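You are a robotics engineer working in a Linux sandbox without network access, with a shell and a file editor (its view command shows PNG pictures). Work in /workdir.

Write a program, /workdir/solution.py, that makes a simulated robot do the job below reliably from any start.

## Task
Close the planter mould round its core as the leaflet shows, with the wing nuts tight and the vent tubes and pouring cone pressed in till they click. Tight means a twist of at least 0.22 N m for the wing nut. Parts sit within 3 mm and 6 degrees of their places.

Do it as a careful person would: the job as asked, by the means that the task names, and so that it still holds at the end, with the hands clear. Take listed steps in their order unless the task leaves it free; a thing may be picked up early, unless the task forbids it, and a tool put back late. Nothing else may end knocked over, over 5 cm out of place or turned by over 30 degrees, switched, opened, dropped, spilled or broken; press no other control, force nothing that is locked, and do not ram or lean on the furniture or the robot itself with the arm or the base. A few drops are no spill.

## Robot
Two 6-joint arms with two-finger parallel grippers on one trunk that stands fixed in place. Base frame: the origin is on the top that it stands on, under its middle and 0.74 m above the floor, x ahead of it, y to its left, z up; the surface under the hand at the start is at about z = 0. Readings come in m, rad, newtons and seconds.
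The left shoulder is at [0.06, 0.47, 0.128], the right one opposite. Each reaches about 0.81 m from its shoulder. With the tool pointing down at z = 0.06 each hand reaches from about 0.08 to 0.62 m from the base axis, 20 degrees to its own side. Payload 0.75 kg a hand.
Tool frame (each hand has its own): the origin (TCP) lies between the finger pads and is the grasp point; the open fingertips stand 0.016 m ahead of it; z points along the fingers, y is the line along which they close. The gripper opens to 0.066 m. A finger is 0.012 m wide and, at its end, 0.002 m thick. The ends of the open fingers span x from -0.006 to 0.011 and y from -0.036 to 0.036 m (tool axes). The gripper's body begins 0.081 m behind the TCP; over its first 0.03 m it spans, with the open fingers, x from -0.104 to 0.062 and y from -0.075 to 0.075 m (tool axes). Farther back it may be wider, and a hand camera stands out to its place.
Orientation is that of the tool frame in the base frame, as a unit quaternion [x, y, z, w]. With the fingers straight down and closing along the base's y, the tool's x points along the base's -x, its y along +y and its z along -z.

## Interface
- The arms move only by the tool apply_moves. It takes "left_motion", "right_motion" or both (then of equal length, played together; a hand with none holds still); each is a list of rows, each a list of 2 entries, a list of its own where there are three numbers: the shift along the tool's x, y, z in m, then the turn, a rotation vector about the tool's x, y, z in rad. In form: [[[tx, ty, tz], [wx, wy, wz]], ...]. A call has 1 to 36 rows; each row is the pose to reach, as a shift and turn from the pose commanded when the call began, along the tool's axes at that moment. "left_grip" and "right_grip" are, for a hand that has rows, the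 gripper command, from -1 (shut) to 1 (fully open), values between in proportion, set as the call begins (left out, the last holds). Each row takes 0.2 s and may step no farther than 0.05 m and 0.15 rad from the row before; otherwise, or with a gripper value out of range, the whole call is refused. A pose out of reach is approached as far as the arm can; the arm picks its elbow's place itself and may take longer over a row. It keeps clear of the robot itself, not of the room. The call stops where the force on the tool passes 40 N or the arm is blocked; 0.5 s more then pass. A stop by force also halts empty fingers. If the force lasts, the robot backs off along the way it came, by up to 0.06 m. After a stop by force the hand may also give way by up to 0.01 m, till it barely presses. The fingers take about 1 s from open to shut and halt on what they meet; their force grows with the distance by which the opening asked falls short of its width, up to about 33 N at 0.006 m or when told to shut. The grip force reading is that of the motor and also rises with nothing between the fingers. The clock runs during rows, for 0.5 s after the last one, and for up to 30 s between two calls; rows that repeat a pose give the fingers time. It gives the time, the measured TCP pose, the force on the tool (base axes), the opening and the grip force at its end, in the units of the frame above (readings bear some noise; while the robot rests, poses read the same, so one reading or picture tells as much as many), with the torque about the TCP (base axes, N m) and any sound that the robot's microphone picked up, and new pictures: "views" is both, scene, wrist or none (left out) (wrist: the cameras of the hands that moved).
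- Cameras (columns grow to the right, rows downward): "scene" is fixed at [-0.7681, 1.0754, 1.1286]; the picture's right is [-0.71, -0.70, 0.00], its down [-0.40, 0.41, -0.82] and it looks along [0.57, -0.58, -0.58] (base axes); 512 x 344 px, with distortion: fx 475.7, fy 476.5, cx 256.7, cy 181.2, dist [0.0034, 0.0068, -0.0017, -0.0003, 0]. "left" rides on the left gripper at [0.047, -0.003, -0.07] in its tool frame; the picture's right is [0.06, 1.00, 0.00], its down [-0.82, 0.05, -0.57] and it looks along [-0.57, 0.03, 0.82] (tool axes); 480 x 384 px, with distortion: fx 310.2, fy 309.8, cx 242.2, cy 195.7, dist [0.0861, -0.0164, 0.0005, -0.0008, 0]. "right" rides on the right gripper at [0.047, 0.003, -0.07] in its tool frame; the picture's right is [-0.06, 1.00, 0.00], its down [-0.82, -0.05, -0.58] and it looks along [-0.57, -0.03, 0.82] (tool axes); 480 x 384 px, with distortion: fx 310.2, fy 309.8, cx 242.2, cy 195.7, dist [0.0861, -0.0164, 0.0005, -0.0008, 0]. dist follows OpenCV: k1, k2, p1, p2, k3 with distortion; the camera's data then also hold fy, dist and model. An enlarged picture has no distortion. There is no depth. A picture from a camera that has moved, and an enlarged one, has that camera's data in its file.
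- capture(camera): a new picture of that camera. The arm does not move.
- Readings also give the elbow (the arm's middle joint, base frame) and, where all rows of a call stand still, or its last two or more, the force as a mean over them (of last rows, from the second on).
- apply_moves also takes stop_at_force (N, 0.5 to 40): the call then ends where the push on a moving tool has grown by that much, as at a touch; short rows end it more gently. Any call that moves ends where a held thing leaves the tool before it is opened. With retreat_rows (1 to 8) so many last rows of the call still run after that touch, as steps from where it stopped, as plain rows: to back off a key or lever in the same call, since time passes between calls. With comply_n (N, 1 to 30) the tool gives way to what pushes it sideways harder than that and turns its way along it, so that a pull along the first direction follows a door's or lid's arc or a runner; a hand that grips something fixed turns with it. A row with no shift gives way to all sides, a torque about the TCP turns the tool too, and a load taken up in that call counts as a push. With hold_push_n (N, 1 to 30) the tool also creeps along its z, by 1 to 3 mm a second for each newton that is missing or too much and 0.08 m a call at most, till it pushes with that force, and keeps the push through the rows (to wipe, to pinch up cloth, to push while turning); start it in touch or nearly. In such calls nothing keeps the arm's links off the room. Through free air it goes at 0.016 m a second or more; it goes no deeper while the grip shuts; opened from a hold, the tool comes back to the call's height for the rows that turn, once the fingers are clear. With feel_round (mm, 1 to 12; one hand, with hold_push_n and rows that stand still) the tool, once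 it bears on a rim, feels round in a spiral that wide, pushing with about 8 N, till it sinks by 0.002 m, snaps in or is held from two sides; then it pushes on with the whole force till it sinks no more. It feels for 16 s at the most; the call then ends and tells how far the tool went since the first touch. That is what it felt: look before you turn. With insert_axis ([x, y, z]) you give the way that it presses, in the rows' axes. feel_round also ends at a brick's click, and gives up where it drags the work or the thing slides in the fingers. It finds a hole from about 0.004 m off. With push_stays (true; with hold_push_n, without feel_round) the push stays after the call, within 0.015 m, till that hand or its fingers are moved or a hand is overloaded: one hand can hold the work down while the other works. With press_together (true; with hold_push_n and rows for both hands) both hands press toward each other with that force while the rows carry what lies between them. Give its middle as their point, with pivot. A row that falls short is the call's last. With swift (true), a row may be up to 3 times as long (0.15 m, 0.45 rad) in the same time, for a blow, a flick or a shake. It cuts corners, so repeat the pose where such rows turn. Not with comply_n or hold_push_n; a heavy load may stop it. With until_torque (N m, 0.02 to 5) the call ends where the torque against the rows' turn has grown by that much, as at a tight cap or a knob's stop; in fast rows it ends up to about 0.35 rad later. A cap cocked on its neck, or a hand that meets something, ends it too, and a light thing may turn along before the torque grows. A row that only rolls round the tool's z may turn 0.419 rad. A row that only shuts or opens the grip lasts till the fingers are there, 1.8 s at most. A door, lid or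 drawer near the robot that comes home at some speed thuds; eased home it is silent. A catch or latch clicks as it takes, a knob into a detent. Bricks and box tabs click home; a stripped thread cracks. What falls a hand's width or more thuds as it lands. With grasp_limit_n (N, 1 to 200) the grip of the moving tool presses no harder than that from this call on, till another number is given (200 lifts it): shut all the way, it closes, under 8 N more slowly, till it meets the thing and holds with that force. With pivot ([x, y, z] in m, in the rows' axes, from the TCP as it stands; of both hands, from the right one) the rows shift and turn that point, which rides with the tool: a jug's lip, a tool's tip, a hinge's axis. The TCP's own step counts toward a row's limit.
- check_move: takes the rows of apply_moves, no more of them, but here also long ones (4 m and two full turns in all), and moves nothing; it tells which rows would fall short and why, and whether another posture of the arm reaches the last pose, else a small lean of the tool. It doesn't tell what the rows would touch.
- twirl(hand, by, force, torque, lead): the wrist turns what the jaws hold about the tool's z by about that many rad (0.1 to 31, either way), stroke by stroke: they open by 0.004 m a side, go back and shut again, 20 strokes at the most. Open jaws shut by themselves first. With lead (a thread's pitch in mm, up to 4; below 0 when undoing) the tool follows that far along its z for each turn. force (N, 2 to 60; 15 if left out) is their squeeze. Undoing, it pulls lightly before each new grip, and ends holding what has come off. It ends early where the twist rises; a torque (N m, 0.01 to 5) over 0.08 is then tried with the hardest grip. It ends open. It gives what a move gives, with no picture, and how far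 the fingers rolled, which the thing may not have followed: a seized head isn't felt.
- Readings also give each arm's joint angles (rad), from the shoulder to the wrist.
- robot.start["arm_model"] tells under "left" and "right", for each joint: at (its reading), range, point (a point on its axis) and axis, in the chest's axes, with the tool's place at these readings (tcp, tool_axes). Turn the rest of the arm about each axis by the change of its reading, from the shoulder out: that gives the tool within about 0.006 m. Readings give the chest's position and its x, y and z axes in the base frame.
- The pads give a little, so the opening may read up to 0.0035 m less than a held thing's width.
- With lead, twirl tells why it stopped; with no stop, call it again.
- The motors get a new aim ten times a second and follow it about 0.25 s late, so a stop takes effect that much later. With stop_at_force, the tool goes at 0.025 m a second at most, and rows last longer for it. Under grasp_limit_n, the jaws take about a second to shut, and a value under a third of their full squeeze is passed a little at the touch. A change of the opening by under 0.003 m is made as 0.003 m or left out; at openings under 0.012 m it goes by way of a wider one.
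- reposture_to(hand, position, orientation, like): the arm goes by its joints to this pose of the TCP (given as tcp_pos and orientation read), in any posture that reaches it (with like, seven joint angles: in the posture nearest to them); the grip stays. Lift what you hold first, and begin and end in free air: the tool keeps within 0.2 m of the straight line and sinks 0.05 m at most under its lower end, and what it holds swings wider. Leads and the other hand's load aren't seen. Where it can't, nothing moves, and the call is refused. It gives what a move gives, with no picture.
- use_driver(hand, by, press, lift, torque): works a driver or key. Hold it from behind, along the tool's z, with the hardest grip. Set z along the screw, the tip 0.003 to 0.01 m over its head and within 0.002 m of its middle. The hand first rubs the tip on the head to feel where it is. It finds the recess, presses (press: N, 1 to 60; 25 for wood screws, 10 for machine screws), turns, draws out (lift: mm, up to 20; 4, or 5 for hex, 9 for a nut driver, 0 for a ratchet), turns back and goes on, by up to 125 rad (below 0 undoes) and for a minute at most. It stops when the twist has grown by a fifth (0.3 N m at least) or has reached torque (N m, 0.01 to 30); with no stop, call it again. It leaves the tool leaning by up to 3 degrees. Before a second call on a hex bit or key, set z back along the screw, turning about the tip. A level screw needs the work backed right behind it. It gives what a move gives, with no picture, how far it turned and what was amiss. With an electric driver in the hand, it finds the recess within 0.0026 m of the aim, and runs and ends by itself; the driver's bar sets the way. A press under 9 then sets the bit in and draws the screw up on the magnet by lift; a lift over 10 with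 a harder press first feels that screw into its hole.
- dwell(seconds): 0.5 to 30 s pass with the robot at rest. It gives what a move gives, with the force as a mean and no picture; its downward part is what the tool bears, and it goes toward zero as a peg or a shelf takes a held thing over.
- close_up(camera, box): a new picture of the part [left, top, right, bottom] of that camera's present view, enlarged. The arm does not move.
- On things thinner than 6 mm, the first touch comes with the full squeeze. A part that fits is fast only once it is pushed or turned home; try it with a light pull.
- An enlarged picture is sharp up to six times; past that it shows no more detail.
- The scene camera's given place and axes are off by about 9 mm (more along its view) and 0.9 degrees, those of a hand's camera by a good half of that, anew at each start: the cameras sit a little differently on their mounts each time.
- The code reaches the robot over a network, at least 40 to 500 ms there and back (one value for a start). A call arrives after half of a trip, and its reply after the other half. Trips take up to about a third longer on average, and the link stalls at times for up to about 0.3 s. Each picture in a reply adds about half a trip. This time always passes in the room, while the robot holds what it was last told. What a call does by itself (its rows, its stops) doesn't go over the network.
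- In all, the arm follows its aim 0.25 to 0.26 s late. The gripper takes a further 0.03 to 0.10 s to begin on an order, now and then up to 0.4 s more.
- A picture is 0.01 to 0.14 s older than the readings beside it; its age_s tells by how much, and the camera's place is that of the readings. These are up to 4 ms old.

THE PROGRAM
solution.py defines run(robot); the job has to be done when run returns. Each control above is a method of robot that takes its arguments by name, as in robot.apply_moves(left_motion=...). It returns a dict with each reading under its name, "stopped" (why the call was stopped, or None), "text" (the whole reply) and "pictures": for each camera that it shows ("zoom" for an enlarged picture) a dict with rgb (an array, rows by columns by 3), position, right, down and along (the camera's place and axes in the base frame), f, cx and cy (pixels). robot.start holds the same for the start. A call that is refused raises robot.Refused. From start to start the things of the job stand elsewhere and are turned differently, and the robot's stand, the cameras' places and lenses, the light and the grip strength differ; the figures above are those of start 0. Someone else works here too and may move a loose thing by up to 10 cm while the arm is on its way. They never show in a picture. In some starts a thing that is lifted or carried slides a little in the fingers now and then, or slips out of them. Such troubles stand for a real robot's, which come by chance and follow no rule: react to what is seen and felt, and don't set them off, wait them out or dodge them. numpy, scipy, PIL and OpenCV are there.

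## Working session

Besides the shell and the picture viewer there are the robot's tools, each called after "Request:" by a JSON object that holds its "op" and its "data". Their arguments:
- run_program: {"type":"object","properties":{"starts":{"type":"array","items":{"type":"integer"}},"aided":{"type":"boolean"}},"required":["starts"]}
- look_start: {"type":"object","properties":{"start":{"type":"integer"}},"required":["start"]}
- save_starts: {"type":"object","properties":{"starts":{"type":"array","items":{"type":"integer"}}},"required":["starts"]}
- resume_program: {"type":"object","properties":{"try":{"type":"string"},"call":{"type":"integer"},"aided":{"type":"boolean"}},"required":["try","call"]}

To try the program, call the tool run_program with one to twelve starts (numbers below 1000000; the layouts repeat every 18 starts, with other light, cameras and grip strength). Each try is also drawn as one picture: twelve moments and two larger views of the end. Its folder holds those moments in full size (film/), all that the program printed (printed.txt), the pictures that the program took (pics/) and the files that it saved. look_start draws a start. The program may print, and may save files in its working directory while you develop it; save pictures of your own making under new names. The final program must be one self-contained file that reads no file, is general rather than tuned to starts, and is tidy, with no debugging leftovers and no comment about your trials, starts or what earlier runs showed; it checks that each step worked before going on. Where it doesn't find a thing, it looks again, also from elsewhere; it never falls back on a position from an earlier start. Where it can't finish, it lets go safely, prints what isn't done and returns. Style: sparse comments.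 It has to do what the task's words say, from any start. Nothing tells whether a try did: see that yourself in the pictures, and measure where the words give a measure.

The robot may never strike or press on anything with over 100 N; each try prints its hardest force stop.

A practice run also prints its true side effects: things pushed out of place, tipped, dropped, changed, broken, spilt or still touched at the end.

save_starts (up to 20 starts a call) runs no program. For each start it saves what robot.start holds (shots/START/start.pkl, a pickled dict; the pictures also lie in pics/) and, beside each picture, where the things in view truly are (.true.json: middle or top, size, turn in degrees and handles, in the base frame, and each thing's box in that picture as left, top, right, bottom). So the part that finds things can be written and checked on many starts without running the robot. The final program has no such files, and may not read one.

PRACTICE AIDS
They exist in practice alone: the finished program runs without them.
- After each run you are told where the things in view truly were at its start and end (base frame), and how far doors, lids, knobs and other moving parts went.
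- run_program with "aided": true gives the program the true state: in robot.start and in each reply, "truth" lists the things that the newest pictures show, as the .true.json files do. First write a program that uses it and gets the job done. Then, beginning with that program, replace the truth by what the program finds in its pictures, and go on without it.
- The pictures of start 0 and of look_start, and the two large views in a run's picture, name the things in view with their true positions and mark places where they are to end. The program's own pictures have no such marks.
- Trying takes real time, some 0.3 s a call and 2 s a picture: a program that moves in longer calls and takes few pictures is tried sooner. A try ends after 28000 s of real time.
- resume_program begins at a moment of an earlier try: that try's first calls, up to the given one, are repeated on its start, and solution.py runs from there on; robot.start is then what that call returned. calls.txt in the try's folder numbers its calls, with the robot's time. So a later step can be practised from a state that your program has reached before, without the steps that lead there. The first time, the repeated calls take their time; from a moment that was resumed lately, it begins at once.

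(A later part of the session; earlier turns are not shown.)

```bash
cd /workdir; cat src/k_build.py
```

```text
# ---------------------------------------------------------------- building the mould

TIGHT = 0.4         # N m over the twist that is read while the nut runs free


def seats(radius, z, first=0, yaws=(0,)):
    return [turn(z=(first + 90 * k) * DEG) @ shift(radius * MM, 0, z * MM) @ turn(z=yaw * DEG)
            for k in range(4) for yaw in yaws]


SEATS = {CORE: seats(0, 23.5, 0, (0, 30, 60)), QUARTER: seats(0, 18, 45), CLIP: seats(82.3, 18), LID: seats(0, 108.1),
         NUT: seats(94, 116, 45, ROUND), TUBE: seats(43, 108.93, 0, ROUND), CONE: seats(0, 122.6, 0, (0, 30, 60))}


class Job(Porter):
    def sight(self, arm, place):
        """Looks at the held part and at where it goes; returns the plate's pose in that picture."""
        thing = arm.held
        self.check_hold(arm)
        thing.pose = arm.tool @ arm.hold
        shot = self.shoot(arm, np.r_[thing.points(), apply(self.plate.pose @ place, thing.kind.points)], 0.03)
        self.in_hand(arm, shot)
        return self.see_mould(shot, thing)

    def line_up(self, arm, place, point=(0, 0, 0), level=0.7 * MM):
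        """Brings the held part to a place in the plate's frame, with the most care for one of its points."""
        for again in (False, True):
            plate = self.sight(arm, place)
            T, P = plate @ place @ inv(arm.hold), apply(arm.hold, point)
            error = arm.error(T, P)
            self.note("off", np.round(error[:3] / MM, 1), np.round(error[3:] / DEG, 1))
            if arm.ease(arm.ik(T)) < -0.03:
                raise Trouble("the %s sits too crookedly in the fingers" % arm.held.kind.name)
            if again and norm(error[:2]) < 1.3 * level and abs(error[2]) < 0.003:
                break
            if norm(error[:3]) > 0.004:
                self.straight(arm, T, 0.01)
            arm.settle(T, P, level, 2 * MM, 0.6 * DEG, 5)
        return plate

    def height(self, arm, pose):
        """How far the held part is above a pose."""
        self.check_hold(arm)
        self.note("height", np.round(-arm.error(pose @ inv(arm.hold))[:3] / MM, 1), arm.force)
        return (arm.tool @ arm.hold)[2, 3] - pose[2, 3]

    def sink(self, arm, start, end, step=0.005):
        arm.follow(line(arm, start @ inv(arm.hold), end @ inv(arm.hold)), step=step, touching=True)
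        return self.height(arm, end)

    def seen_in(self, arm, place, depth):
        """Whether the picture shows the held part that deep, and true, under a place."""
        plate = self.sight(arm, place)
        off = (inv(plate @ place) @ arm.tool @ arm.hold)[:3, 3]
        self.note("seen in", np.round(off / MM, 1))
        return off[2] < -depth and norm(off[:2]) < 0.0018

    def enter(self, arm, place, depth, point=(0, 0, 0), level=0.7 * MM, feel=None):
        """Lines the part up at a place and gets it down by `depth` at least, by feel if need be.

        Under the push the readings make the part seem up to 3 mm deeper than a picture shows it.
        """
        for attempt in range(5):
            plate = self.line_up(arm, place, point, level)
            start, lead = plate @ place, 0.007 if feel else depth + 0.004
            gone = lead - self.sink(arm, start, start @ shift(z=-lead), 0.004)
            if feel or gone < depth and attempt:
                force, width = feel or (8, 4)
                arm.push(force, feel_round=width + min(attempt, 3))
                gone = -self.height(arm, start)
            self.note("gone", round(gone / MM, 1), feel and gone < 0.03 and self.seen_in(arm, place, depth - 0.003))
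            if gone > depth and norm(arm.error(start @ inv(arm.hold), apply(arm.hold, point))[:2]) < 0.006:
                return plate
            if feel and gone > depth - 0.002 and self.seen_in(arm, place, depth - 0.003):
                return plate
            low = arm.tool
            self.straight(arm, shift(z=gone + 0.008) @ low, 0.01)
            if feel and arm.tool[2, 3] < low[2, 3] + 0.003:     # it has caught on
                self.straight(arm, low, 0.01, touching=True)
                return plate
            arm.sync()
        raise Trouble("the %s did not go in" % arm.held.kind.name)

    def hover(self, arm, place):
        self.travel(arm, self.plate.pose @ place @ shift(z=0.01) @ inv(arm.hold))

    def over_pins(self, arm, seat):
        top = seat @ shift(z=0.022)
        self.hover(arm, top)
        plate = self.enter(arm, top, 0.012)
        self.sink(arm, plate @ seat @ shift(z=0.006), plate @ seat @ shift(z=-0.003))

    def lower_quarter(self, arm, seat):
        """Between two others a quarter leans outward, so that its foot is behind the post before its flanges come
        down to the neighbours. With the foot against the post they have the most room."""
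        def at(out, z, tilt):
            return seat @ shift(0.083 + out * MM, aside * MM, z * MM) @ turn(y=tilt * DEG) @ shift(-0.083)

        between, foot, inward, aside = len(self.seated(QUARTER)) > 1, (0.065, 0, 0), 0, 0
        lean = max([0] + [a for a in (8, 12) if between and len(self.usable(
            arm, [self.plate.pose @ at(0, 105, a) @ inv(arm.hold)], self.map(), 0.002))])
        first, then = (0, 4.5) if lean else (2.4, 2.4) if between else (0.5, 0.5)
        self.hover(arm, at(first, 95, lean))
        for _ in range(4):
            way = [at(out, z, lean) for out, z in ((first - inward, 95), (first - inward, 87), (then, 86), (then, 76))]
            plate, hold = self.line_up(arm, way[0], foot, 1 * MM), arm.hold
            for a, b in zip(way, way[1:]):
                high = self.sink(arm, plate @ a, plate @ b, 0.004)
            self.sight(arm, way[-1])
            swung = rotvec(inv(hold) @ arm.hold)[0]
            self.note("swung", lean, round(swung / DEG, 1))
            if abs(swung) > 3 * DEG:
                aside -= 1.2 * np.sign(swung)
            elif high > 0.005:
                inward = 1.5 - inward
            else:
                break
            self.straight(arm, shift(z=0.028) @ arm.tool, 0.01)
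            arm.sync()
        else:
            raise Trouble("a quarter did not go in")
        aside = 0
        if self.sink(arm, plate @ way[-1], plate @ at(1, 20, 0), 0.012) > 0.008:
            raise Trouble("a quarter stuck on its way down")
        self.enter(arm, at(0.8, 17, 0), 0.0145, foot, 1 * MM)

    def lower_clip(self, arm, seat):
        top = seat @ shift(*-0.9 * MM * inv(arm.hold)[:2, 0], 0.0933)      # a clip looks farther from the camera than it is
        self.hover(arm, top)
        plate = self.enter(arm, top, 0.0135, feel=(6, 3))
        for _ in range(4):      # pulling a jammed clip back would lift the quarters
            if self.height(arm, plate @ seat) < 0.015:
                break
            arm.push(6, feel_round=3)

    def lower_nut(self, arm, seat):
        top = seat @ shift(z=0.014)
        self.hover(arm, top)
        self.enter(arm, top, 0.006, feel=(5, 2))

    def lower_tube(self, arm, seat):
        top = seat @ shift(z=0.0105)
        self.hover(arm, top)
        self.enter(arm, top, 0.0087, feel=(5, 4))

    def lower_cone(self, arm, seat):
        top = seat @ shift(z=0.019)
        self.hover(arm, top)
        self.enter(arm, top, 0.008, feel=(8, 3))
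        self.press(arm, arm.held, (16, 20, 24))

    @staticmethod
    def misplaced(thing, plate):
        kind, off = thing.kind, inv(plate @ thing.seat) @ thing.pose
        middle = kind.centre * [1, 1, 0]
        gap = apply(off, middle) - middle
        leeway = {NUT: 0.013, TUBE: 0.007, CONE: 0.012}.get(kind)
        turned = angle(off[:3, 2], EZ) if leeway or kind is CORE else norm(rotvec(off))
        return norm(gap[:2]) > 0.003 or gap[2] > (leeway or 0.003) or turned > (14 if kind in (TUBE, CONE) else 6) * DEG

    def check_seat(self, arm, thing):
        """Returns how far the part stands above its seat. A doubt is settled by a look from another side."""
        start, opening, guess = arm.tool, arm.gap, thing.pose
        plate = self.examine(arm, thing)
        if plate is None or self.misplaced(thing, plate):
            thing.pose = guess
            plate = self.examine(self.go_and_see(thing.centre()), thing)
            if plate is None:
                self.miss(thing)
            if self.misplaced(thing, plate):
                thing.seat = None
                raise Trouble("a %s did not sit right" % thing.kind.name)
            self.travel(arm, start, opening)
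        return (inv(plate @ thing.seat) @ thing.pose)[2, 3]

    def from_above(self, thing, height, opening):
        """The arm and its posture for the fingertips at a height over the part's seat, as upright as reach allows."""
        def crowding(arm, q):
            rolls = np.linspace(-1.9, 1.9, 14) if thing.kind is NUT else q[5:]
            room = obstacles.clearance(arm, np.array([np.r_[q[:5], r] for r in rolls]), hand_points(opening)).min()
            return 20 * max(0, 0.012 - room)

        spot, obstacles, options = self.plate.pose @ thing.seat @ shift(z=height), self.map([thing]), []
        for arm, lean in product(self.arms, range(-20, 21, 4)):
            tools = np.array([spot @ turn(z=yaw * DEG) @ DOWN @ turn(y=lean * DEG) @ shift(z=-TIP) for yaw in ROUND])
            q = arm.ik(tools)
            ease = np.minimum(arm.ease(q), 0.3) + np.minimum(arm.ease(arm.ik(tools @ BACK)), 0.15)
            options += zip(0.015 * abs(lean) + 0.02 * abs(q[:, 5]) - ease, [arm] * len(q), q)
        return cheapest(options, crowding)[1:]

    def press(self, arm, thing, forces):
        for force in forces:
            if arm.snaps == self.snaps[arm]:
                arm.push(force, 5)
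                self.note("pressed", force, np.round(arm.tool[:3, 3] / MM, 1), arm.force, arm.gap)

    def click(self, arm, thing):
        """Presses a tube or the cone home: first held between the fingers, then with their tips."""
        kind = thing.kind
        for attempt in range(3):
            if any(a.snaps > self.snaps[a] for a in self.arms):
                break
            pinch = kind is TUBE and not attempt
            height, opening = (0.0365, 0.027) if pinch else (0.053, 0.006) if kind is TUBE else (0.04, 0.016)
            arm, q = self.from_above(thing, height, opening)
            self.travel(arm, arm.fk(q) @ BACK, OPEN if not pinch else opening)
            self.check_seat(arm, thing)
            T = arm.fk(q) @ shift(-0.0025)
            T[:2, 3] += (apply(thing.pose, height * EZ) - apply(arm.fk(q), TIP * EZ))[:2]
            self.straight(arm, T @ shift(z=-0.02), opening=opening)
            self.straight(arm, T, 0.01)
            arm.settle(T, (0, 0, TIP), 1 * MM, 2 * MM, 1.5 * DEG, 4)
            if pinch:
                arm.set_fingers(0)
            self.press(arm, thing, (16, 20) if pinch else (20, 25, 30))
            arm.set_fingers(opening)
            self.straight(arm, arm.tool @ BACK)
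            thing.pose = self.plate.pose @ thing.seat
        else:
            if self.check_seat(arm, thing) > 0.0008 and not any(a.snaps > self.snaps[a] for a in self.arms):
                raise Trouble("a %s did not click" % kind.name)
        self.check_seat(arm, thing)

    def strokes(self, arm, nut, T):
        """Turns a wing nut with the fingers as a fork, half a turn at a time, until it is tight."""
        end, free = 1.8, []
        arm.way = np.zeros(6)
        arm.send([arm.aim(np.r_[arm.ik(T)[:5], arm.q[5]], arm.way)])
        for _ in range(17):
            if not arm.roll(end - arm.q[5], wait=4, opening=0.026, until_torque=0.3):
                break
            free.append(arm.torque[2])
            nut.strokes += 1
            error = arm.error(T)[:3]
            arm.roll(-np.pi - 0.5, wait=2, nudge=0.5 * error * (abs(error) > 0.7 * MM), opening=0.05)
            self.note("stroke", free[-1], np.round(error / MM, 1))
        else:
            return False
        for _ in range(12):
            self.note("twist", arm.torque[2], round(arm.q[5], 2), arm.force, np.round(arm.error(T)[:3] / MM, 1))
            if arm.torque[2] > np.median(free or 0.15) + TIGHT:
                return True
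            arm.roll(0.07)
        return False

    def tighten(self, arm, nut):
        arm, q = self.from_above(nut, 0.009, 0.05)
        place = inv(self.plate.pose) @ arm.fk(q)
        for _ in range(3):
            self.travel(arm, self.plate.pose @ place @ BACK, 0.05)
            self.check_seat(arm, nut)
            T = self.plate.pose @ place
            T[:2, 3] = (nut.pose + self.plate.pose @ nut.seat)[:2, 3] / 2 - 0.008 * T[:2, 2]
            q = arm.ik(T)
            q[5] = wrap(q[5] + heading(T[:, 1]) - heading(nut.pose[:, 0]) - 60 * DEG + 0.3, np.pi) - 0.3
            T = arm.fk(q)
            self.go(arm, arm.ik(T @ shift(z=-0.03)))
            self.straight(arm, T, 0.01)
            arm.settle(T, (0, 0, TIP), 1 * MM, 2 * MM, 1.5 * DEG, 4)
            tight = self.strokes(arm, nut, T)
            wings = heading(arm.tool[:, 1]) - (28 if tight else 60) * DEG
            nut.pose = frame((self.plate.pose @ nut.seat)[:3, 3], rot(wings * EZ))
            arm.set_fingers(0.05)
            self.straight(arm, arm.tool @ BACK)
            self.examine(arm, nut)
            if tight and (nut.strokes >= 10 or self.check_seat(arm, nut) < 0.003):
                nut.seat = nut.seat @ turn(z=heading((inv(self.plate.pose @ nut.seat) @ nut.pose)[:, 0]))
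                return
        raise Trouble("a wing nut did not get tight")

    def open_seats(self, kind):
        """The seats still to be filled; the second of four parts goes opposite the first."""
        taken = [apply(t.seat, kind.centre)[:2] for t in self.seated(kind)]
        spots = [(seat, apply(seat, kind.centre)[:2]) for seat in SEATS[kind]]
        if len(taken) == 1 and kind in (QUARTER, NUT):
            return [seat for seat, p in spots if norm(p + taken[0]) < 0.02]
        return [seat for seat, p in spots if all(norm(p - other) > 0.02 for other in taken)]

    def mount(self, kind, rise, lower, secure):
        """Brings one more part to its seat, or finishes one that is there."""
        unfinished = [t for t in self.seated(kind) if not t.done]
        if unfinished:
            thing = unfinished[0]
            arm = self.go_and_see(thing.centre())
        else:
            lift = shift(z=0.025 if kind is CLIP else 0)
            arm, seat = self.fetch(kind, [s @ lift for s in self.open_seats(kind)], rise)
            thing, seat = arm.held, seat @ inv(lift)
            thing.strokes = 0
            self.snaps = {a: a.snaps for a in self.arms}
            try:
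                lower(arm, seat)
            except Trouble:
                if not self.seated(CLIP):
                    for quarter in self.seated(QUARTER):
                        quarter.done = False
                raise
            thing.seat, pose = seat, self.plate.pose @ seat @ shift(z={NUT: 0.008, TUBE: 0.002}.get(kind, 0))
            self.let_go(arm, pose if self.height(arm, pose) < 0.025 else arm.tool @ arm.hold)
        secure(arm, thing)
        thing.pose, thing.done = self.plate.pose @ thing.seat, True

    def clear_site(self):
        """Moves a small part away if the closed mould would leave no room to take it."""
        mould = [(kind.mesh, self.plate.pose @ seat) for kind in (LID, NUT) for seat in SEATS[kind][::6]]
        for thing in [t for t in self.things if t.kind in (NUT, TUBE, CONE)]:
            if norm(thing.centre() - self.plate.centre()) < 0.25:
                now, later = (self.planner(thing, extra).takes(thing.pose) for extra in ((), mould))
                try:
                    if now and (not later or later[0][0] > now[0][0] + 4) and self.grasp(thing, *now[0][1:]):
                        self.note("clearing", thing.kind.name)
                        arm = now[0][1]
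                        self.straight(arm, shift(z=0.03) @ arm.tool)
                        self.put_aside(arm, mould)
                except Trouble:
                    self.recover()

    def build(self):
        steps = ((CORE, 0.04, self.over_pins, self.check_seat),
                 (QUARTER, 0.12, self.lower_quarter, self.check_seat),
                 (CLIP, 0.09, self.lower_clip, self.check_seat),
                 (LID, 0.04, self.over_pins, self.check_seat),
                 (NUT, 0.03, self.lower_nut, self.tighten),
                 (TUBE, 0.03, self.lower_tube, self.click),
                 (CONE, 0.05, self.lower_cone, self.click))
        troubles = dict.fromkeys(SEATS, 0)
        while any(map(self.undone, SEATS)):
            step = next(step for step in steps if self.undone(step[0]))
            kind = step[0]
            self.note("step", kind)
            try:
                if self.mould_lost:
                    self.find_mould()
                if kind in (QUARTER, LID) and not self.seated(kind):
                    self.clear_site()
                self.mount(*step)
            except (Trouble, self.robot.Refused) as trouble:
                self.note("TROUBLE", trouble)
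                troubles[kind] += 1
                self.recover()
                if troubles[kind] > 5 + 2 * kind.count or any(arm.held for arm in self.arms):
                    raise

    def undone(self, kind):
        return kind.count - sum(t.done for t in self.seated(kind))

    def finish(self):
        self.recover()
        for arm in self.arms:
            try:
                if arm.held:
                    self.let_go(arm, arm.tool @ arm.hold)
                self.park(arm)
            except (Trouble, self.robot.Refused) as trouble:
                print("Could not clear the hands: %s." % trouble)


def run(robot):
    job = Job(robot)
    try:
        job.get_ready()
        job.build()
    except (Trouble, robot.Refused) as trouble:
        print("Stopped: %s." % trouble)
    job.finish()
    left = ["%d x %s" % (job.undone(kind), kind.name) for kind in SEATS if job.undone(kind)]
    print("Not done: %s." % ", ".join(left) if left else "The mould is closed.")
```

```bash
cd /workdir; cat src/j_carry.py
```

```text
# ---------------------------------------------------------------- picking and carrying

class Porter(Bench):
    def seated(self, kind=None):
        return [t for t in self.things if t.seat is not None and kind in (None, t.kind)]

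    def mould(self, without=None):
        return sum((t.kind.mesh.moved(t.seat) for t in self.seated() if t is not without), PLATE.mesh)

    def move_mould(self, pose, share, without=None):
        change = untwist(inv(self.plate.pose) @ pose) * [1, 1, 0, 0, 0, 1]
        self.plate.pose = self.plate.pose @ twist(change * share)
        for thing in self.seated():
            if thing is not without:
                thing.pose = self.plate.pose @ thing.seat

    def see_mould(self, shot, part):
        """The plate's pose as this picture has it; `part` may hide some of the mould and is not counted to it."""
        plate, mesh, fits = self.plate, self.mould(part), []
        for error in (2.5 * MM, 8 * MM):
            spread = np.array([0.6, 0.6, 0.4, 0.12, 0.12, 0.15]) * error / MM
            fit = Fit(mesh, plate.pose, [shot], frame(plate.centre()), spread, error,
                      [(part.kind.mesh, part.pose)], 300)
            self.note("mould", fit, shot)
            fits.append(fit)
            if fit.support > 0.4:
                break
        if fit.support < fits[0].support + 0.05:
            fit = fits[0]
        if fit.seen < 60:
            return fit.pose if fit.seen > 18 and fit.support > 0.4 else plate.pose
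        if fit.support < 0.25:
            self.mould_lost = True
            raise Trouble("the mould was not where it had been")
        self.move_mould(fit.pose, 0.3 if fit is fits[0] else 1, part)
        return fit.pose

    def find_mould(self):
        def fit(guess, error, count):
            return Fit(mesh, guess, shots, frame(self.plate.centre()), (15, 15, 1, 0.3, 0.3, 12), error, count=count)

        mesh, shots = self.mould(), self.survey(self.plate.centre()[None], 0.42, 1)
        if shots:
            steps = np.linspace(-0.1, 0.1, 9)
            best = max((fit(shift(x, y) @ self.plate.pose, 14 * MM, 80) for x in steps for y in steps),
                       key=lambda f: f.support)
            best = fit(best.pose, 4 * MM, 300)
            self.note("found mould", best.support, U(inv(self.plate.pose) @ best.pose))
            if best.support > 0.35:
                self.move_mould(best.pose, 1)
        self.mould_lost = False

    def examine(self, arm, thing):
        """Looks at a part on the mould. Returns the plate's pose in that picture, or None if the part is not seen."""
        shot, before = self.shoot(arm, thing.points(), 0.035), inv(self.plate.pose) @ thing.pose
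        plate = self.see_mould(shot, thing)
        guess = plate @ before
        around = [(m, plate @ inv(self.plate.pose) @ T) for m, T in self.around(thing)]
        tilt = 1 if thing.kind in (CORE, QUARTER, LID) else 4
        fits = [Fit(thing.kind.mesh, guess, [shot], guess, k * np.array([1, 1, 2.5, tilt, tilt, 5]), k * 2 * MM, around)
                for k in (1, 3)]
        if thing.kind is NUT and fits[0].support < 0.5:
            fits += [Fit(NUT.mesh, guess @ turn(z=yaw * DEG), [shot], guess, (1, 1, 4, 2, 2, 20), 4 * MM, around)
                     for yaw in range(0, 180, 20)]
        if thing.kind is CLIP and thing.seat is not None and fits[0].support < 0.5:
            fits += [Fit(CLIP.mesh, plate @ thing.seat @ shift(z=z * MM), [shot], guess, (2, 2, 8, 4, 4, 8), 4 * MM, around)
                     for z in range(0, 85, 12)]
        fit = max(fits, key=lambda f: f.support - 0.06 * (f is not fits[0]))
        self.note("examine", thing, [fit] + fits[:2], shot, plate)
        if fit.support > 0.33:
            thing.pose = fit.pose
            return plate
        return None

    def locate(self, arm, thing):
        """Looks closely at a part that is about to be taken, and at what stands next to it."""
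        kind, low = thing.kind, thing.points()[:, 2].min()
        if low > 0.013:
            if self.examine(arm, thing) is None:
                self.miss(thing)
            return
        shot, centre, around = self.shoot(arm), thing.centre()[:2], self.around(thing)
        search = Search([shot], centre - 0.025, centre + 0.025)
        fits = [search.fit(kind, thing.pose, shot, around, error, 120) for error in (3 * MM, 8 * MM)]
        fits += search.find(kind, 1, around, 1, max(f.support for f in fits) < 0.6)
        best = max(fits, key=lambda f: f.support * f.seen ** 0.2)
        self.note("locate", thing, fits, best, shot)
        if best.support < ENOUGH - 0.05:
            self.miss(thing)
        thing.pose = kind.settled(search.fit(kind, best.pose, shot, around, 1.5 * MM, 240).pose, thing.pose)
        for other in self.things:
            if other.seat is None and other not in (thing, self.plate):
                if norm(other.points() - thing.centre(), axis=1).min() < 0.07:
                    fit = search.fit(other.kind, other.pose, shot, self.around(other), 6 * MM, 120)
                    if fit.support > 0.55 and fit.seen > 50:
                        other.pose = other.kind.settled(fit.pose, other.pose)

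    def planner(self, thing, extra=()):
        """A wing nut can also be stood on the lid to be taken anew."""
        shelf = [lid.pose @ turn(z=side * DEG) @ flat(0.06, y, yaw * DEG, 0.0079)
                 for lid in self.seated(LID) if thing.kind is NUT
                 for side in range(0, 360, 90) for y in (-0.02, 0.02) for yaw in range(0, 360, 30)]
        return Planner(self.arms, thing.kind, self.map([thing], extra), shelf)

    def grasp(self, thing, arm, grip):
        """False if the thing turns out to lie otherwise than the grip was chosen for."""
        before = thing.pose @ grip.pose
        self.travel(arm, before @ BACK, grip.opening)
        self.locate(arm, thing)
        exact = thing.pose @ grip.pose
        if (norm(untwist(inv(before) @ exact) / np.repeat([0.025, 0.25], 3)) > 1
                or self.planner(thing).take(arm, grip, thing.pose) == np.inf):
            return False
        T = exact @ shift(z=-grip.dip(exact) / max(0.6, -exact[2, 2]))
        above = T @ shift(z=-0.028)
        thing.failed.append(grip)
        self.straight(arm, above, 0.015)
        arm.settle(above, grip.point, 2.5 * MM, 3 * MM, 2 * DEG, 2)
        arm.follow(line(arm, above, T), step=0.015)
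        if norm(arm.error(T)[:3]) > 0.009:
            raise Trouble("the fingers did not get round a %s" % thing.kind.name)
        arm.settle(T, grip.point, 1.5 * MM, 2 * MM, 1.5 * DEG, 3)
        arm.grasp = arm.hold = inv(grip.pose @ twist(untwist(inv(exact) @ arm.tool) * [1, 0, 1, 0, 1, 0]))
        self.note("at", U(inv(exact) @ arm.tool))
        arm.set_fingers(0)
        self.note("gap", arm.gap, arm.squeeze)
        if not grip.least < arm.gap < grip.width + 0.002:
            arm.set_fingers(grip.opening)
            raise Trouble("the fingers did not close on a %s" % thing.kind.name)
        arm.held, arm.grip = thing, thing.failed.pop()
        return True

    def in_hand(self, arm, shot):
        """Updates how the part sits in the fingers. It is trusted to sit as it was taken unless it shows otherwise."""
        def fit(tipped, spread, error):
            guess = about(tool @ arm.grasp, apply(tool, arm.grip.point), rot(tipped * DEG * tool[:3, 1]))
            return Fit(thing.kind.mesh, guess, [shot], tool, spread, error, self.around(thing))

        thing, tool = arm.held, shot.tool()
        firm = fit(0, (1, 0.6, 1, 1, 1.5, 1), 2 * MM)
        slid = max((fit(tipped, (6, 1, 6, 3, 12, 3), 6 * MM)
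                    for tipped in ((0,) if firm.support > 0.45 else (0, -15, 15, -35, 35))), key=lambda f: f.support)
        self.note("held", arm, firm, slid, shot)
        if slid.support > max(0.3, firm.support + 0.1):
            arm.grasp, firm = inv(tool) @ slid.pose, slid
        arm.hold, thing.pose = inv(tool) @ firm.pose, firm.pose

    def let_go(self, arm, pose):
        thing, arm.held = arm.held, None
        thing.pose = pose
        arm.set_fingers(arm.grip.opening)
        self.straight(arm, arm.tool @ BACK)

    def set_down(self, arm, pose):
        self.travel(arm, shift(z=0.015) @ pose @ inv(arm.hold))
        self.in_hand(arm, self.shoot(arm, apply(arm.tool @ arm.hold, arm.held.kind.points), 0.02))
        if arm.ease(arm.ik(pose @ inv(arm.hold))) < -0.03 or arm.grip.dip(pose @ inv(arm.hold)) > 0.006:
            floor = apply(pose, arm.held.kind.points)[:, 2].min()
            pose = shift(z=floor - apply(arm.tool, self.outline(arm))[:, 2].min()) @ arm.held.pose
        T = pose @ inv(arm.hold)
        self.straight(arm, shift(z=0.004) @ T, 0.008)
        self.straight(arm, shift(z=-0.002) @ T, 0.004, touching=True)
        self.let_go(arm, pose)

    def plan(self, kind, goals, rise, may_relay):
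        """The part to take next, the arm and grip for it, and the goal or else a spot to bring it to."""
        options = []
        for thing in self.things:
            if thing.kind is kind and thing.seat is None:
                planner = self.planner(thing)
                for pose in thing.pose @ np.array(kind.flips):
                    takes = planner.takes(pose, thing.failed)
                    if takes:
                        options.append((planner.direct(takes, pose, goals, rise) or (np.inf,), takes, thing, pose))
        options.sort(key=lambda o: (o[0][0], o[1][0][0]))
        self.note("plans", np.round([o[0][0] for o in options], 1), [len(o[1]) for o in options])
        for direct, takes, thing, pose in options:
            thing.pose = pose
            if direct[0] > (4 if may_relay else 12):
                relay = self.planner(thing).relay(takes, goals, rise)
                self.note("relay", relay and (round(relay[0], 1), relay[1].side, U(relay[3])))
                if relay and relay[0] < direct[0]:
                    return thing, relay[1], relay[2], None, relay[3]
            if direct[0] < np.inf:
                return thing, direct[1], direct[2], direct[3], None
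        return None

    def shove(self, thing):
        """Pushes a part along towards more room, off its middle so that it turns."""
        P, hand, everything, others = thing.points(), hand_points(0), self.map(), self.map([thing])
        ring = np.array([[r * np.cos(a), r * np.sin(a), 0.015] for r in (0.06, 0.11) for a in range(19)])
        options = []
        for yaw in range(0, 360, 20):
            way = flat(*thing.centre()[:2], yaw * DEG, max(0, P[:, 2].min()))
            local, step = apply(inv(way), P), 0.04 * way[:3, 0]
            if min(others.gaps(P + k * step + 0.003 * EZ).min() for k in (0.5, 1)) < 0.001:
                continue
            room = others.gaps(way[:3, 3] + step + ring).clip(0).mean()
            for y, roll in product(np.ptp(local[:, 1]) * np.array([-0.3, 0.3]), (0, np.pi)):
                x = local[abs(local[:, 1] - y) < 0.012, 0].min()
                ends = np.array([way @ shift(x + d, y, TIP + 0.004) @ turn(z=roll) @ DOWN for d in (-0.022, 0.035)])
                for arm in self.arms:
                    q = arm.ik(np.r_[ends, ends @ BACK])
                    if arm.ease(q).min() > 0.05 and min(everything.clearance(arm, q[:1], hand, 0.02).min(),
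                                                        others.clearance(arm, q, hand, 0.02).min()) > 0.003:
                        options.append((room + self.chance.uniform(0, 0.005), arm, ends, step))
        if not options:
            raise Trouble("a %s lies where it cannot be taken" % thing.kind.name)
        _, arm, (start, end), step = max(options, key=lambda o: o[0])
        self.note("shove", thing.kind.name, arm.side, np.round(thing.centre(), 3), step)
        self.travel(arm, start @ BACK, 0)
        self.straight(arm, start, 0.015)
        arm.settle(start, (0, 0, TIP), 3 * MM, 2 * MM, 2 * DEG, 2)
        arm.follow(line(arm, start, end), touching=True, step=0.005)
        self.straight(arm, frame(-0.3 * step) @ arm.tool @ BACK)
        thing.pose = frame(0.7 * step) @ thing.pose
        self.locate(self.go_and_see(thing.centre()), thing)

    def free_one(self, kind):
        """For when no part of a kind can be taken: looks at one again and, if it does lie so, shoves it."""
        loose = [t for t in self.things if t.kind is kind and t.seat is None]
        if not loose:
            raise Trouble("a %s was not found" % kind.name)
        thing = loose[self.chance.integers(len(loose))]
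        before = thing.pose
        self.locate(self.go_and_see(thing.centre()), thing)
        if kind.differ(before, thing.pose) < 0.008:
            self.shove(thing)

    def fetch(self, kind, seats, rise):
        """Picks up a part in a way that suits one of the seats; returns the arm and that seat."""
        relays = 0
        for _ in range(8):
            if self.missing(kind):
                self.look_for(kind)
            plate = self.plate.pose
            plan = self.plan(kind, plate @ np.array(seats), rise, relays < 2)
            if plan is None:
                self.free_one(kind)
                continue
            thing, arm, grip, goal, spot = plan
            self.note("take", kind.name, arm.side, np.round(thing.centre(), 3), round(thing.pose[2, 2], 2), np.round(grip.pose[:3, 2], 2), grip.cost)
            if self.grasp(thing, arm, grip):
                on_mould = thing.points()[:, 2].min() > 0.013 and thing.pose[2, 2] > 0.9
                self.straight(arm, shift(z=rise if on_mould else 0.03) @ arm.tool)
                if spot is None:
                    return arm, inv(plate) @ goal
                self.set_down(arm, spot)
                relays += 1
        raise Trouble("a %s could not be picked up" % kind.name)

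    def put_aside(self, arm, extra=()):
        """Puts the held part on the table, if need be just as it hangs in the fingers."""
        kind, planner = arm.held.kind, self.planner(arm.held, extra)
        spots, costs = planner.spots(kind.stands + [(6, kind.resting(arm.tool @ arm.hold))])
        costs += planner.at_rest(arm, arm.grip, spots) + norm(spots[:, :2, 3] - arm.tool[:2, 3], axis=1)
        best = cheapest(zip(costs, spots), lambda spot: planner.room(arm, arm.grip, spot))
        if not best:
            raise Trouble("there is no room to put a %s down" % kind.name)
        self.set_down(arm, best[1])

    def recover(self):
        """Gets the hands up and empty."""
        for arm in self.arms * 2:
            try:
                self.check_hold(arm)
                if self.map().clearance(arm, arm.q[None], self.outline(arm))[0] < 0.015:
                    self.straight(arm, shift(z=0.05) @ arm.tool if arm.held else arm.tool @ BACK)
                if arm.held:
                    self.put_aside(arm)
            except (Trouble, self.robot.Refused) as trouble:
                self.note("trouble in recover", trouble)
                continue
```

```bash
cd /workdir; cat src/d_arm.py src/h_hands.py
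```

```text
# ---------------------------------------------------------------- arms

UPPER, FORE, HAND = np.array([0.05955, 0, 0.3]), 0.3, 0.1997
NUDGE = 0.011       # a joint takes no notice of a much smaller change of its command
SUBSETS = [np.nonzero([k >> j & 1 for j in range(6)])[0] for k in range(1, 64)]
JOINTS = [0, 1, 3, 4, 5, 6]


def spin(axis, a):
    R = np.zeros(np.shape(a) + (3, 3))
    i, j = (axis + 1) % 3, (axis + 2) % 3
    R[..., axis, axis] = 1
    R[..., i, i] = R[..., j, j] = np.cos(a)
    R[..., j, i], R[..., i, j] = np.sin(a), -np.sin(a)
    return R


def frames(p, R):
    T = np.zeros(R.shape[:-2] + (4, 4))
    T[..., :3, :3], T[..., :3, 3], T[..., 3, 3] = R, p, 1
    return T


def camera_frame(pic):
    u, _, vt = np.linalg.svd(np.c_[pic["right"], pic["down"], pic["along"]])
    return frame(pic["position"], u @ vt)


class Arm:
    """One arm. Joint angles q are the true ones: the readings plus the calibrated offsets."""

    def __init__(self, robot, side):
        self.robot, self.side = robot, side
        model = robot.start["arm_model"][side]
        self.shoulder = np.add(model["point"][1], robot.start["chest position"])
        self.limits = np.array(model["range"])[JOINTS]
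        self.sense = np.sign(model["axis"][0][2]) ** np.array([1, 0, 0, 1, 0, 1])
        self.offset, self.sag, self.way = np.zeros((3, 6))
        self.read(robot.start)
        self.forget()
        self.nominal = inv(self.tool) @ camera_frame(robot.start["pictures"][side])
        self.mount = self.nominal
        self.gain = table_gain(robot.start["pictures"][side]["rgb"])
        self.held = self.grip = self.grasp = self.hold = None
        self.snaps = 0

    def chain(self, q):
        """Elbow, wrist and tool pose."""
        base = spin(2, q[..., 0])
        fore = base @ spin(1, q[..., 1] + q[..., 2] - np.pi / 2)
        R = fore @ spin(0, q[..., 3]) @ spin(1, q[..., 4] + np.pi / 2) @ spin(2, q[..., 5])
        elbow = self.shoulder + base @ spin(1, q[..., 1]) @ UPPER
        wrist = elbow + FORE * fore[..., 0]
        return elbow, wrist, frames(wrist + HAND * R[..., 2], R)

    def fk(self, q):
        return self.chain(q)[2]

    def ik(self, T):
        w = T[..., :3, 3] - HAND * T[..., :3, 2] - self.shoulder
        yaw, rise = np.arctan2(w[..., 1], w[..., 0]), np.arctan2(w[..., 2], norm(w[..., :2], axis=-1))
        d, a = norm(w, axis=-1), norm(UPPER)
        upper = np.pi / 2 - rise - np.arccos(np.clip((a * a + d * d - FORE ** 2) / (2 * a * d), -1, 1))
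        upper -= np.arctan2(UPPER[0], UPPER[2])
        pitch = np.arccos(np.clip((FORE ** 2 + d * d - a * a) / (2 * FORE * d), -1, 1)) - rise
        M = np.swapaxes(spin(2, yaw) @ spin(1, pitch), -1, -2) @ T[..., :3, :3]
        return np.stack([yaw, upper, pitch + np.pi / 2 - upper, np.arctan2(M[..., 1, 2], -M[..., 2, 2]),
                         np.arccos(np.clip(M[..., 0, 2], -1, 1)), np.arctan2(M[..., 0, 1], -M[..., 0, 0])], -1)

    def slack(self, q):
        read = q - self.offset
        return np.minimum(read - self.limits[:, 0], self.limits[:, 1] - read).min(-1)

    def ease(self, q):
        """How far a posture is from the joints' stops, from singular postures and from the hand meeting the arm."""
        bend, roll = np.sin(q[..., 4]), q[..., 5]
        housing = np.arccos((bend * (25 * abs(np.sin(roll)) - 107 * np.cos(roll)) - 67 * np.cos(q[..., 4])) / 129)
        own = np.minimum.reduce([q[..., 2] - 0.4, 2.7 - q[..., 2], q[..., 4] - 0.3, 2.6 - abs(q[..., 3]),
                                 housing - 0.45])
        return np.minimum(self.slack(q) - 0.04, own)

    def read(self, reply):
        get = lambda name: reply[self.side + "_" + name]
        self.q = self.ik(frame(get("tcp_pos"), Rotation.from_quat(get("orientation")).as_matrix())) + self.offset
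        self.tool = self.fk(self.q)
        self.gap, self.squeeze = get("finger_gap"), get("gripper_force")
        self.force, self.torque = np.array(get("ft_force")), np.array(get("torque"))
        self.reply = reply

    def call(self, name, **args):
        reply = getattr(self.robot, name)(**args)
        self.read(reply)
        self.snaps += "snap" in str(reply.get("heard"))
        return reply

    def play(self, rows, opening=None, **args):
        """False if the robot stopped early."""
        if opening is not None:
            args[self.side + "_grip"] = float(np.clip(2 * opening / OPEN - 1, -1, 1))
        reply = self.call("apply_moves", **{self.side + "_motion": rows}, **args)
        if reply["stopped"] or "out of reach" in reply["text"] or abs(self.command + self.offset - self.q).max() > 0.2:
            self.forget()
            return False
        return True

    def rows(self, commands, step):
        """Rows through the joint commands, for as far as one call goes, and the commands that are left."""
        origin, rows, last = inv(self.fk(self.command)), [], np.zeros(6)
        commands = list(commands)
        while commands and len(rows) < 32 and norm(last[3:]) < 2.4:
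            share = 1.0
            for _ in range(12):
                q = self.command + share * (commands[0] - self.command)
                row = untwist(origin @ self.fk(q))
                excess = max(norm(row[:3] - last[:3]) / step, norm(row[3:] - last[3:]) / min(0.14, 12 * step))
                if excess <= 1:
                    break
                share /= np.ceil(excess)
            if share == 1.0:
                commands.pop(0)
            rows.append([row[:3].tolist(), row[3:].tolist()])
            self.command, last = q, row
        return rows, commands

    def send(self, commands, step=0.045, **args):
        while len(commands):
            rows, commands = self.rows(commands, step)
            if not self.play(rows, **args):
                return False
        return True

    def set_fingers(self, opening):
        self.send([self.command] * 2, opening=opening)

    def roll(self, by, step=0.41, wait=0, nudge=(0, 0, 0), **args):
        """Turns the last joint, after waiting for the fingers and shifting the tool by a nudge in base axes."""
        origin, n = self.fk(self.command), int(abs(by) / step) + 1
        offset = (origin[:3, :3].T @ nudge).tolist()
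        self.command = self.ik(shift(*nudge) @ origin) + [0, 0, 0, 0, 0, by]
        return self.play([[offset, [0, 0, by * max(k, 0) / n]] for k in range(1 - wait, n + 1)], **args)

    def push(self, force, rows=2, **args):
        """Presses straight down."""
        down = (self.tool[:3, :3].T @ -EZ).tolist()
        self.play([[[0, 0, 0], [0, 0, 0]]] * rows, hold_push_n=force, insert_axis=down, **args)
        self.forget()

    def aim(self, q, way):
        """The command at which the joints, moving the given way, come to rest at q despite weight and friction."""
        upper = UPPER[0] * np.cos(q[1]) + UPPER[2] * np.sin(q[1])
        pitch = q[1] + q[2] - np.pi / 2
        fore = FORE * np.cos(pitch)
        hand = HAND * (np.cos(pitch) * np.cos(q[4]) - np.sin(pitch) * np.sin(q[4]) * np.cos(q[3]))
        shoulder, elbow = upper + 0.64 * fore + 0.21 * hand, fore + 0.37 * hand
        friction = np.array([4.8, 2.6 + 29.6 * abs(shoulder), 7.2 + 8 * elbow, 3.7, 3.1, 6])
        weight = np.array([0, -52.3 * shoulder, -35.5 * elbow, 9 * np.sin(q[3]) * np.sin(q[4]), -20 * hand, 0])
        return q - self.offset + self.sag + 1e-3 * (weight + way * friction)

    def forget(self):
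        """For after the robot has changed the commanded pose by itself."""
        self.way = np.zeros(6)
        self.command, self.lost = self.aim(self.q, self.way), True

    def sync(self):
        """Makes the commanded pose known again; in free air only."""
        if self.lost:
            T = self.fk(self.command)
            try:
                self.call("reposture_to", hand=self.side, position=T[:3, 3].tolist(),
                          orientation=Rotation.from_matrix(T[:3, :3]).as_quat().tolist(),
                          like=np.insert(self.sense * self.command, 2, 0).tolist())
                self.lost = False
            except self.robot.Refused:
                pass

    def learn(self, moved, gain):
        miss = moved * (self.command - self.aim(self.q, self.way))
        if self.lost:
            self.command = self.command - np.clip(miss, -0.02, 0.02)
        else:
            self.sag = self.sag + gain * np.clip(miss, -0.015, 0.015)

    def follow(self, path, touching=False, **args):
        """Goes through joint angles, leading each joint by its friction."""
        commands, at, command, run = [], self.q, self.command, np.zeros(6)
        for q in path:
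            moves = abs(q - at) > 0.004
            way = np.where(moves, np.sign(q - at), self.way)
            if not commands:
                commands.append(command + 0.8 * (self.aim(at, way) - self.aim(at, self.way)))
            run = np.where(way == self.way, run, 0) + moves * abs(q - at)
            at, command, self.way = np.where(moves, q, at), np.where(moves, self.aim(q, way), command), way
            commands.append(command)
        done = self.send(commands, **args)
        if done and not touching:
            self.learn(run > NUDGE, 0.25)
        return done

    def jacobian(self, point):
        q = self.q + 1e-5 * np.eye(6)
        return np.array([np.r_[apply(T, point) - apply(self.tool, point), rotvec(T @ inv(self.tool))]
                         for T in self.fk(q)]).T / 1e-5

    def error(self, T, point=(0, 0, 0)):
        """The shift of a point of the tool and the turn that are missing to pose T, in base axes."""
        return np.r_[apply(T, point) - apply(self.tool, point), rotvec(T @ inv(self.tool))]

    def settle(self, T, point=(0, 0, 0), level=0.5 * MM, height=1.5 * MM, tilt=0.8 * DEG, tries=10):
        """Each move of a joint ends a little off by chance, so only the joints that matter are moved again."""
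        weight = 1 / np.array([level, level, height, tilt, tilt, tilt])
        for _ in range(tries):
            e = weight * self.error(T, point)
            if max(norm(e[:2]), abs(e[2]), norm(e[3:])) < 1:
                return True
            J = weight[:, None] * self.jacobian(point)
            plans = []
            for joints in SUBSETS:
                d = np.linalg.lstsq(J[:, joints], e, rcond=None)[0]
                plans.append((norm(e - J[:, joints] @ d) ** 2 + (0.0018 * norm(J[:, joints])) ** 2, joints, d))
            _, joints, d = min(plans, key=lambda plan: plan[0])
            change = np.zeros(6)
            change[joints] = d
            moved = change != 0
            self.way = np.where(moved, np.sign(change), self.way)
            command = np.where(moved, self.aim(self.q + change, self.way), self.command)
            short = moved & ((command - self.command) * self.way < NUDGE)
            back = np.where(short, np.minimum(command * self.way, self.command * self.way) - NUDGE, 0) * self.way
            back = np.where(short, back, self.command)
            if self.send([back, back, command] if short.any() else [command]):
                self.learn(moved, 0.4)
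        return False
# ---------------------------------------------------------------- moving about and looking

class Trouble(Exception):
    pass


class Thing:
    """seat: its place in the plate's frame once it has been put there; done: checked, and made fast if need be."""

    def __init__(self, kind, pose):
        self.kind, self.pose, self.seat, self.done = kind, pose, None, False
        self.failed, self.strokes = [], 0

    def centre(self):
        return apply(self.pose, self.kind.centre)

    def points(self):
        return apply(self.pose, self.kind.points)


CAMERA_DOWN = turn(z=-QUARTER_TURN) @ turn(x=np.pi)


class Hands:
    """Both arms and what is known of the things on the table."""

    def __init__(self, robot):
        self.robot = robot
        self.arms = [Arm(robot, "left"), Arm(robot, "right")]
        self.things, self.fixtures, self.leaflet = [], [], []
        self.plate, self.mould_lost, self.last_seen, self.missed = None, False, {}, []
        self.chance = np.random.default_rng(0)

    def meshes(self, without=()):
        held = [arm.held for arm in self.arms]
        return [(t.kind.mesh, t.pose) for t in self.things if t not in without and t not in held]

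    def map(self, without=(), extra=()):
        return Map(self.meshes(without) + STAND + BEYOND + self.fixtures + list(extra))

    def outline(self, arm, opening=None):
        load = arm.held and apply(arm.hold, arm.held.kind.points)
        return hand_points(max(arm.gap, opening or 0), load)

    def check_hold(self, arm):
        if arm.held and arm.gap < arm.grip.least - 0.0005:
            thing, arm.held = arm.held, None
            thing.pose = arm.tool @ arm.hold
            self.miss(thing)

    def miss(self, thing):
        self.things.remove(thing)
        self.last_seen[thing.kind] = thing.centre() * [1, 1, 0]
        self.missed.append(thing)
        raise Trouble("a %s went missing" % thing.kind.name)

    def park(self, arm):
        q = np.array([np.sign(arm.shoulder[1]) * 0.25, -0.5, 1.9, 0, 1.5, 0])
        if abs(arm.q - q).max() > 0.2:
            self.go(arm, q)

    def go(self, arm, q, opening=None):
        for _ in range(3):
            arm.sync()
            path, gap = route(arm, q, self.map(), self.outline(arm, opening))
            self.note("go", arm.side, q, gap, len(path))
            if gap < 0:
                raise Trouble("no clear way for the %s arm" % arm.side)
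            arrived = arm.follow(path, opening=opening)
            self.check_hold(arm)
            if arrived and abs(arm.q - q).max() < 0.12:
                return
            if arm.reply["stopped"]:
                break
        raise Trouble("the %s arm was stopped on its way" % arm.side)

    def travel(self, arm, T, opening=None):
        for other in self.arms:
            if other is not arm:
                self.park(other)
        self.go(arm, arm.ik(T), opening)

    def straight(self, arm, T, step=0.02, **args):
        arm.follow(line(arm, arm.tool, T), step=step, **args)
        self.check_hold(arm)

    def shoot(self, arm, points=None, margin=0.006):
        """A picture, enlarged to the given points."""
        pic = self.robot.start["pictures"][arm.side]
        size = np.array(pic["rgb"].shape[1::-1])
        middle, half = size / 2, size / 2
        if points is not None:
            P = apply(inv(arm.tool @ arm.mount), points)
            z = np.maximum(P[:, 2:], 0.03)
            uv = P[:, :2] / z * pic["f"] * 1.02 + [pic["cx"], pic["cy"]]
            grow = margin * pic["f"] / z
            lo, hi = np.clip((uv - grow).min(0), 0, size), np.clip((uv + grow).max(0), 0, size)
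            half = size / 2 * np.clip(((hi - lo) / size).max(), 0.2, 1)
            middle = np.clip((lo + hi) / 2, half, size - half)
        window = [int(round(v)) for v in np.r_[middle - half, middle + half]]
        return Shot(arm, self.robot.close_up(camera=arm.side, box=window)["pictures"]["zoom"])

    def gaze(self, arm, point, distance, yaw, pitch=0.0, roll=0.0):
        """Tool pose from which the camera looks at a point; yaw counts from the line from the shoulder."""
        bearing = heading(point - arm.shoulder) + yaw
        camera = frame(point) @ turn(z=bearing) @ turn(y=-pitch) @ turn(x=roll) @ shift(z=distance)
        return camera @ turn(z=np.pi) @ CAMERA_DOWN @ inv(arm.mount)

    def usable(self, arm, poses, obstacles, margin=0.02):
        """The postures for those of the poses that are within reach and clear."""
        q = arm.ik(np.array(poses))
        q = q[arm.ease(q) > 0.03]
        return q[obstacles.clearance(arm, q, self.outline(arm)) > margin] if len(q) else q

    def tour(self, arm, postures):
        """Goes to each of the postures that can be reached, the nearest first."""
        postures = list(postures)
        while postures:
            q = postures.pop(np.argmin([duration([arm.q, q]) for q in postures]))
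            try:
                self.travel(arm, arm.fk(q), OPEN)
            except Trouble:
                continue
            yield

    def go_and_see(self, point):
        """Brings a camera near a point from a new side; returns its arm."""
        obstacles, options = self.map(), []
        for arm in self.arms:
            poses = [self.gaze(arm, point, distance, yaw * DEG, pitch * DEG)
                     for yaw in range(0, 360, 30) for pitch in (15, 35) for distance in (0.18, 0.25)]
            for q in self.usable(arm, poses, obstacles):
                now, then = (apply(T, arm.mount[:3, 3]) - point for T in (arm.tool, arm.fk(q)))
                options.append((duration([arm.q, q]) + 10 * norm(then) + 5 * (angle(now, then) < 0.5), arm, q))
        if not options:
            raise Trouble("there is no way to have a closer look")
        _, arm, q = min(options, key=lambda o: o[0])
        self.travel(arm, arm.fk(q), OPEN)
        return arm

    def survey(self, places, distance, count, earlier=()):
        """Pictures that, with earlier ones, show the places on the table as often as can be."""
        def shows(camera):
            P = apply(inv(camera), places)
            u, v = abs(P[:, 0] / P[:, 2]), P[:, 1] / P[:, 2]
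            return ((u < 0.68) & (abs(v) < 0.53) & ((v < -0.28) | (u < 0.35 + 0.3 * v))) / norm(P, axis=1)

        obstacles, options = self.map(), []
        for arm in self.arms:
            poses = [self.gaze(arm, p, distance, yaw * DEG, lean * DEG) for p in places[::len(places) // 50 + 1]
                     for yaw in range(0, 360, 45) for lean in (0, 15, 35)]
            options += [(arm, q) for q in self.usable(arm, poses, obstacles)]
        worth = np.array([shows(arm.fk(q) @ arm.mount) for arm, q in options])
        want = 0.2 ** sum((shows(shot.camera()) > 0 for shot in earlier), np.zeros(len(places)))
        chosen, shots = [], []
        for _ in range(count if options else 0):
            k = np.argmax(worth @ want)
            chosen.append(options[k])
            want *= 1 - 0.8 * (worth[k] > 0)
        for arm in self.arms:
            shots += [self.shoot(arm) for _ in self.tour(arm, [q for a, q in chosen if a is arm])]
        return shots

    def varied_views(self, arm, point, count):
        poses = [self.gaze(arm, point, 0.28, yaw * DEG, pitch * DEG, roll * DEG)
                 for yaw in range(-165, 180, 30) for pitch in (0, 20, 40) for roll in (-20, 0, 20)]
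        q = self.usable(arm, poses, self.map())
        chosen = [q[norm(q - arm.q, axis=1).argmin()]]
        while len(chosen) < count:
            chosen.append(q[norm((q[:, None] - chosen) * [2, 2, 2, 1, 1.5, 0.5], axis=2).min(1).argmax()])
        return chosen

    def around(self, thing, arm=None):
        """What may hide a thing."""
        near = [t for t in self.things if norm(t.centre() - thing.centre()) > 0.25]
        out = self.meshes(near + [thing])
        if arm is not None and arm.held not in (None, thing):
            out.append((arm.held.kind.mesh, arm.tool @ arm.hold))
        return out

    def note(self, *what):
        pass
```

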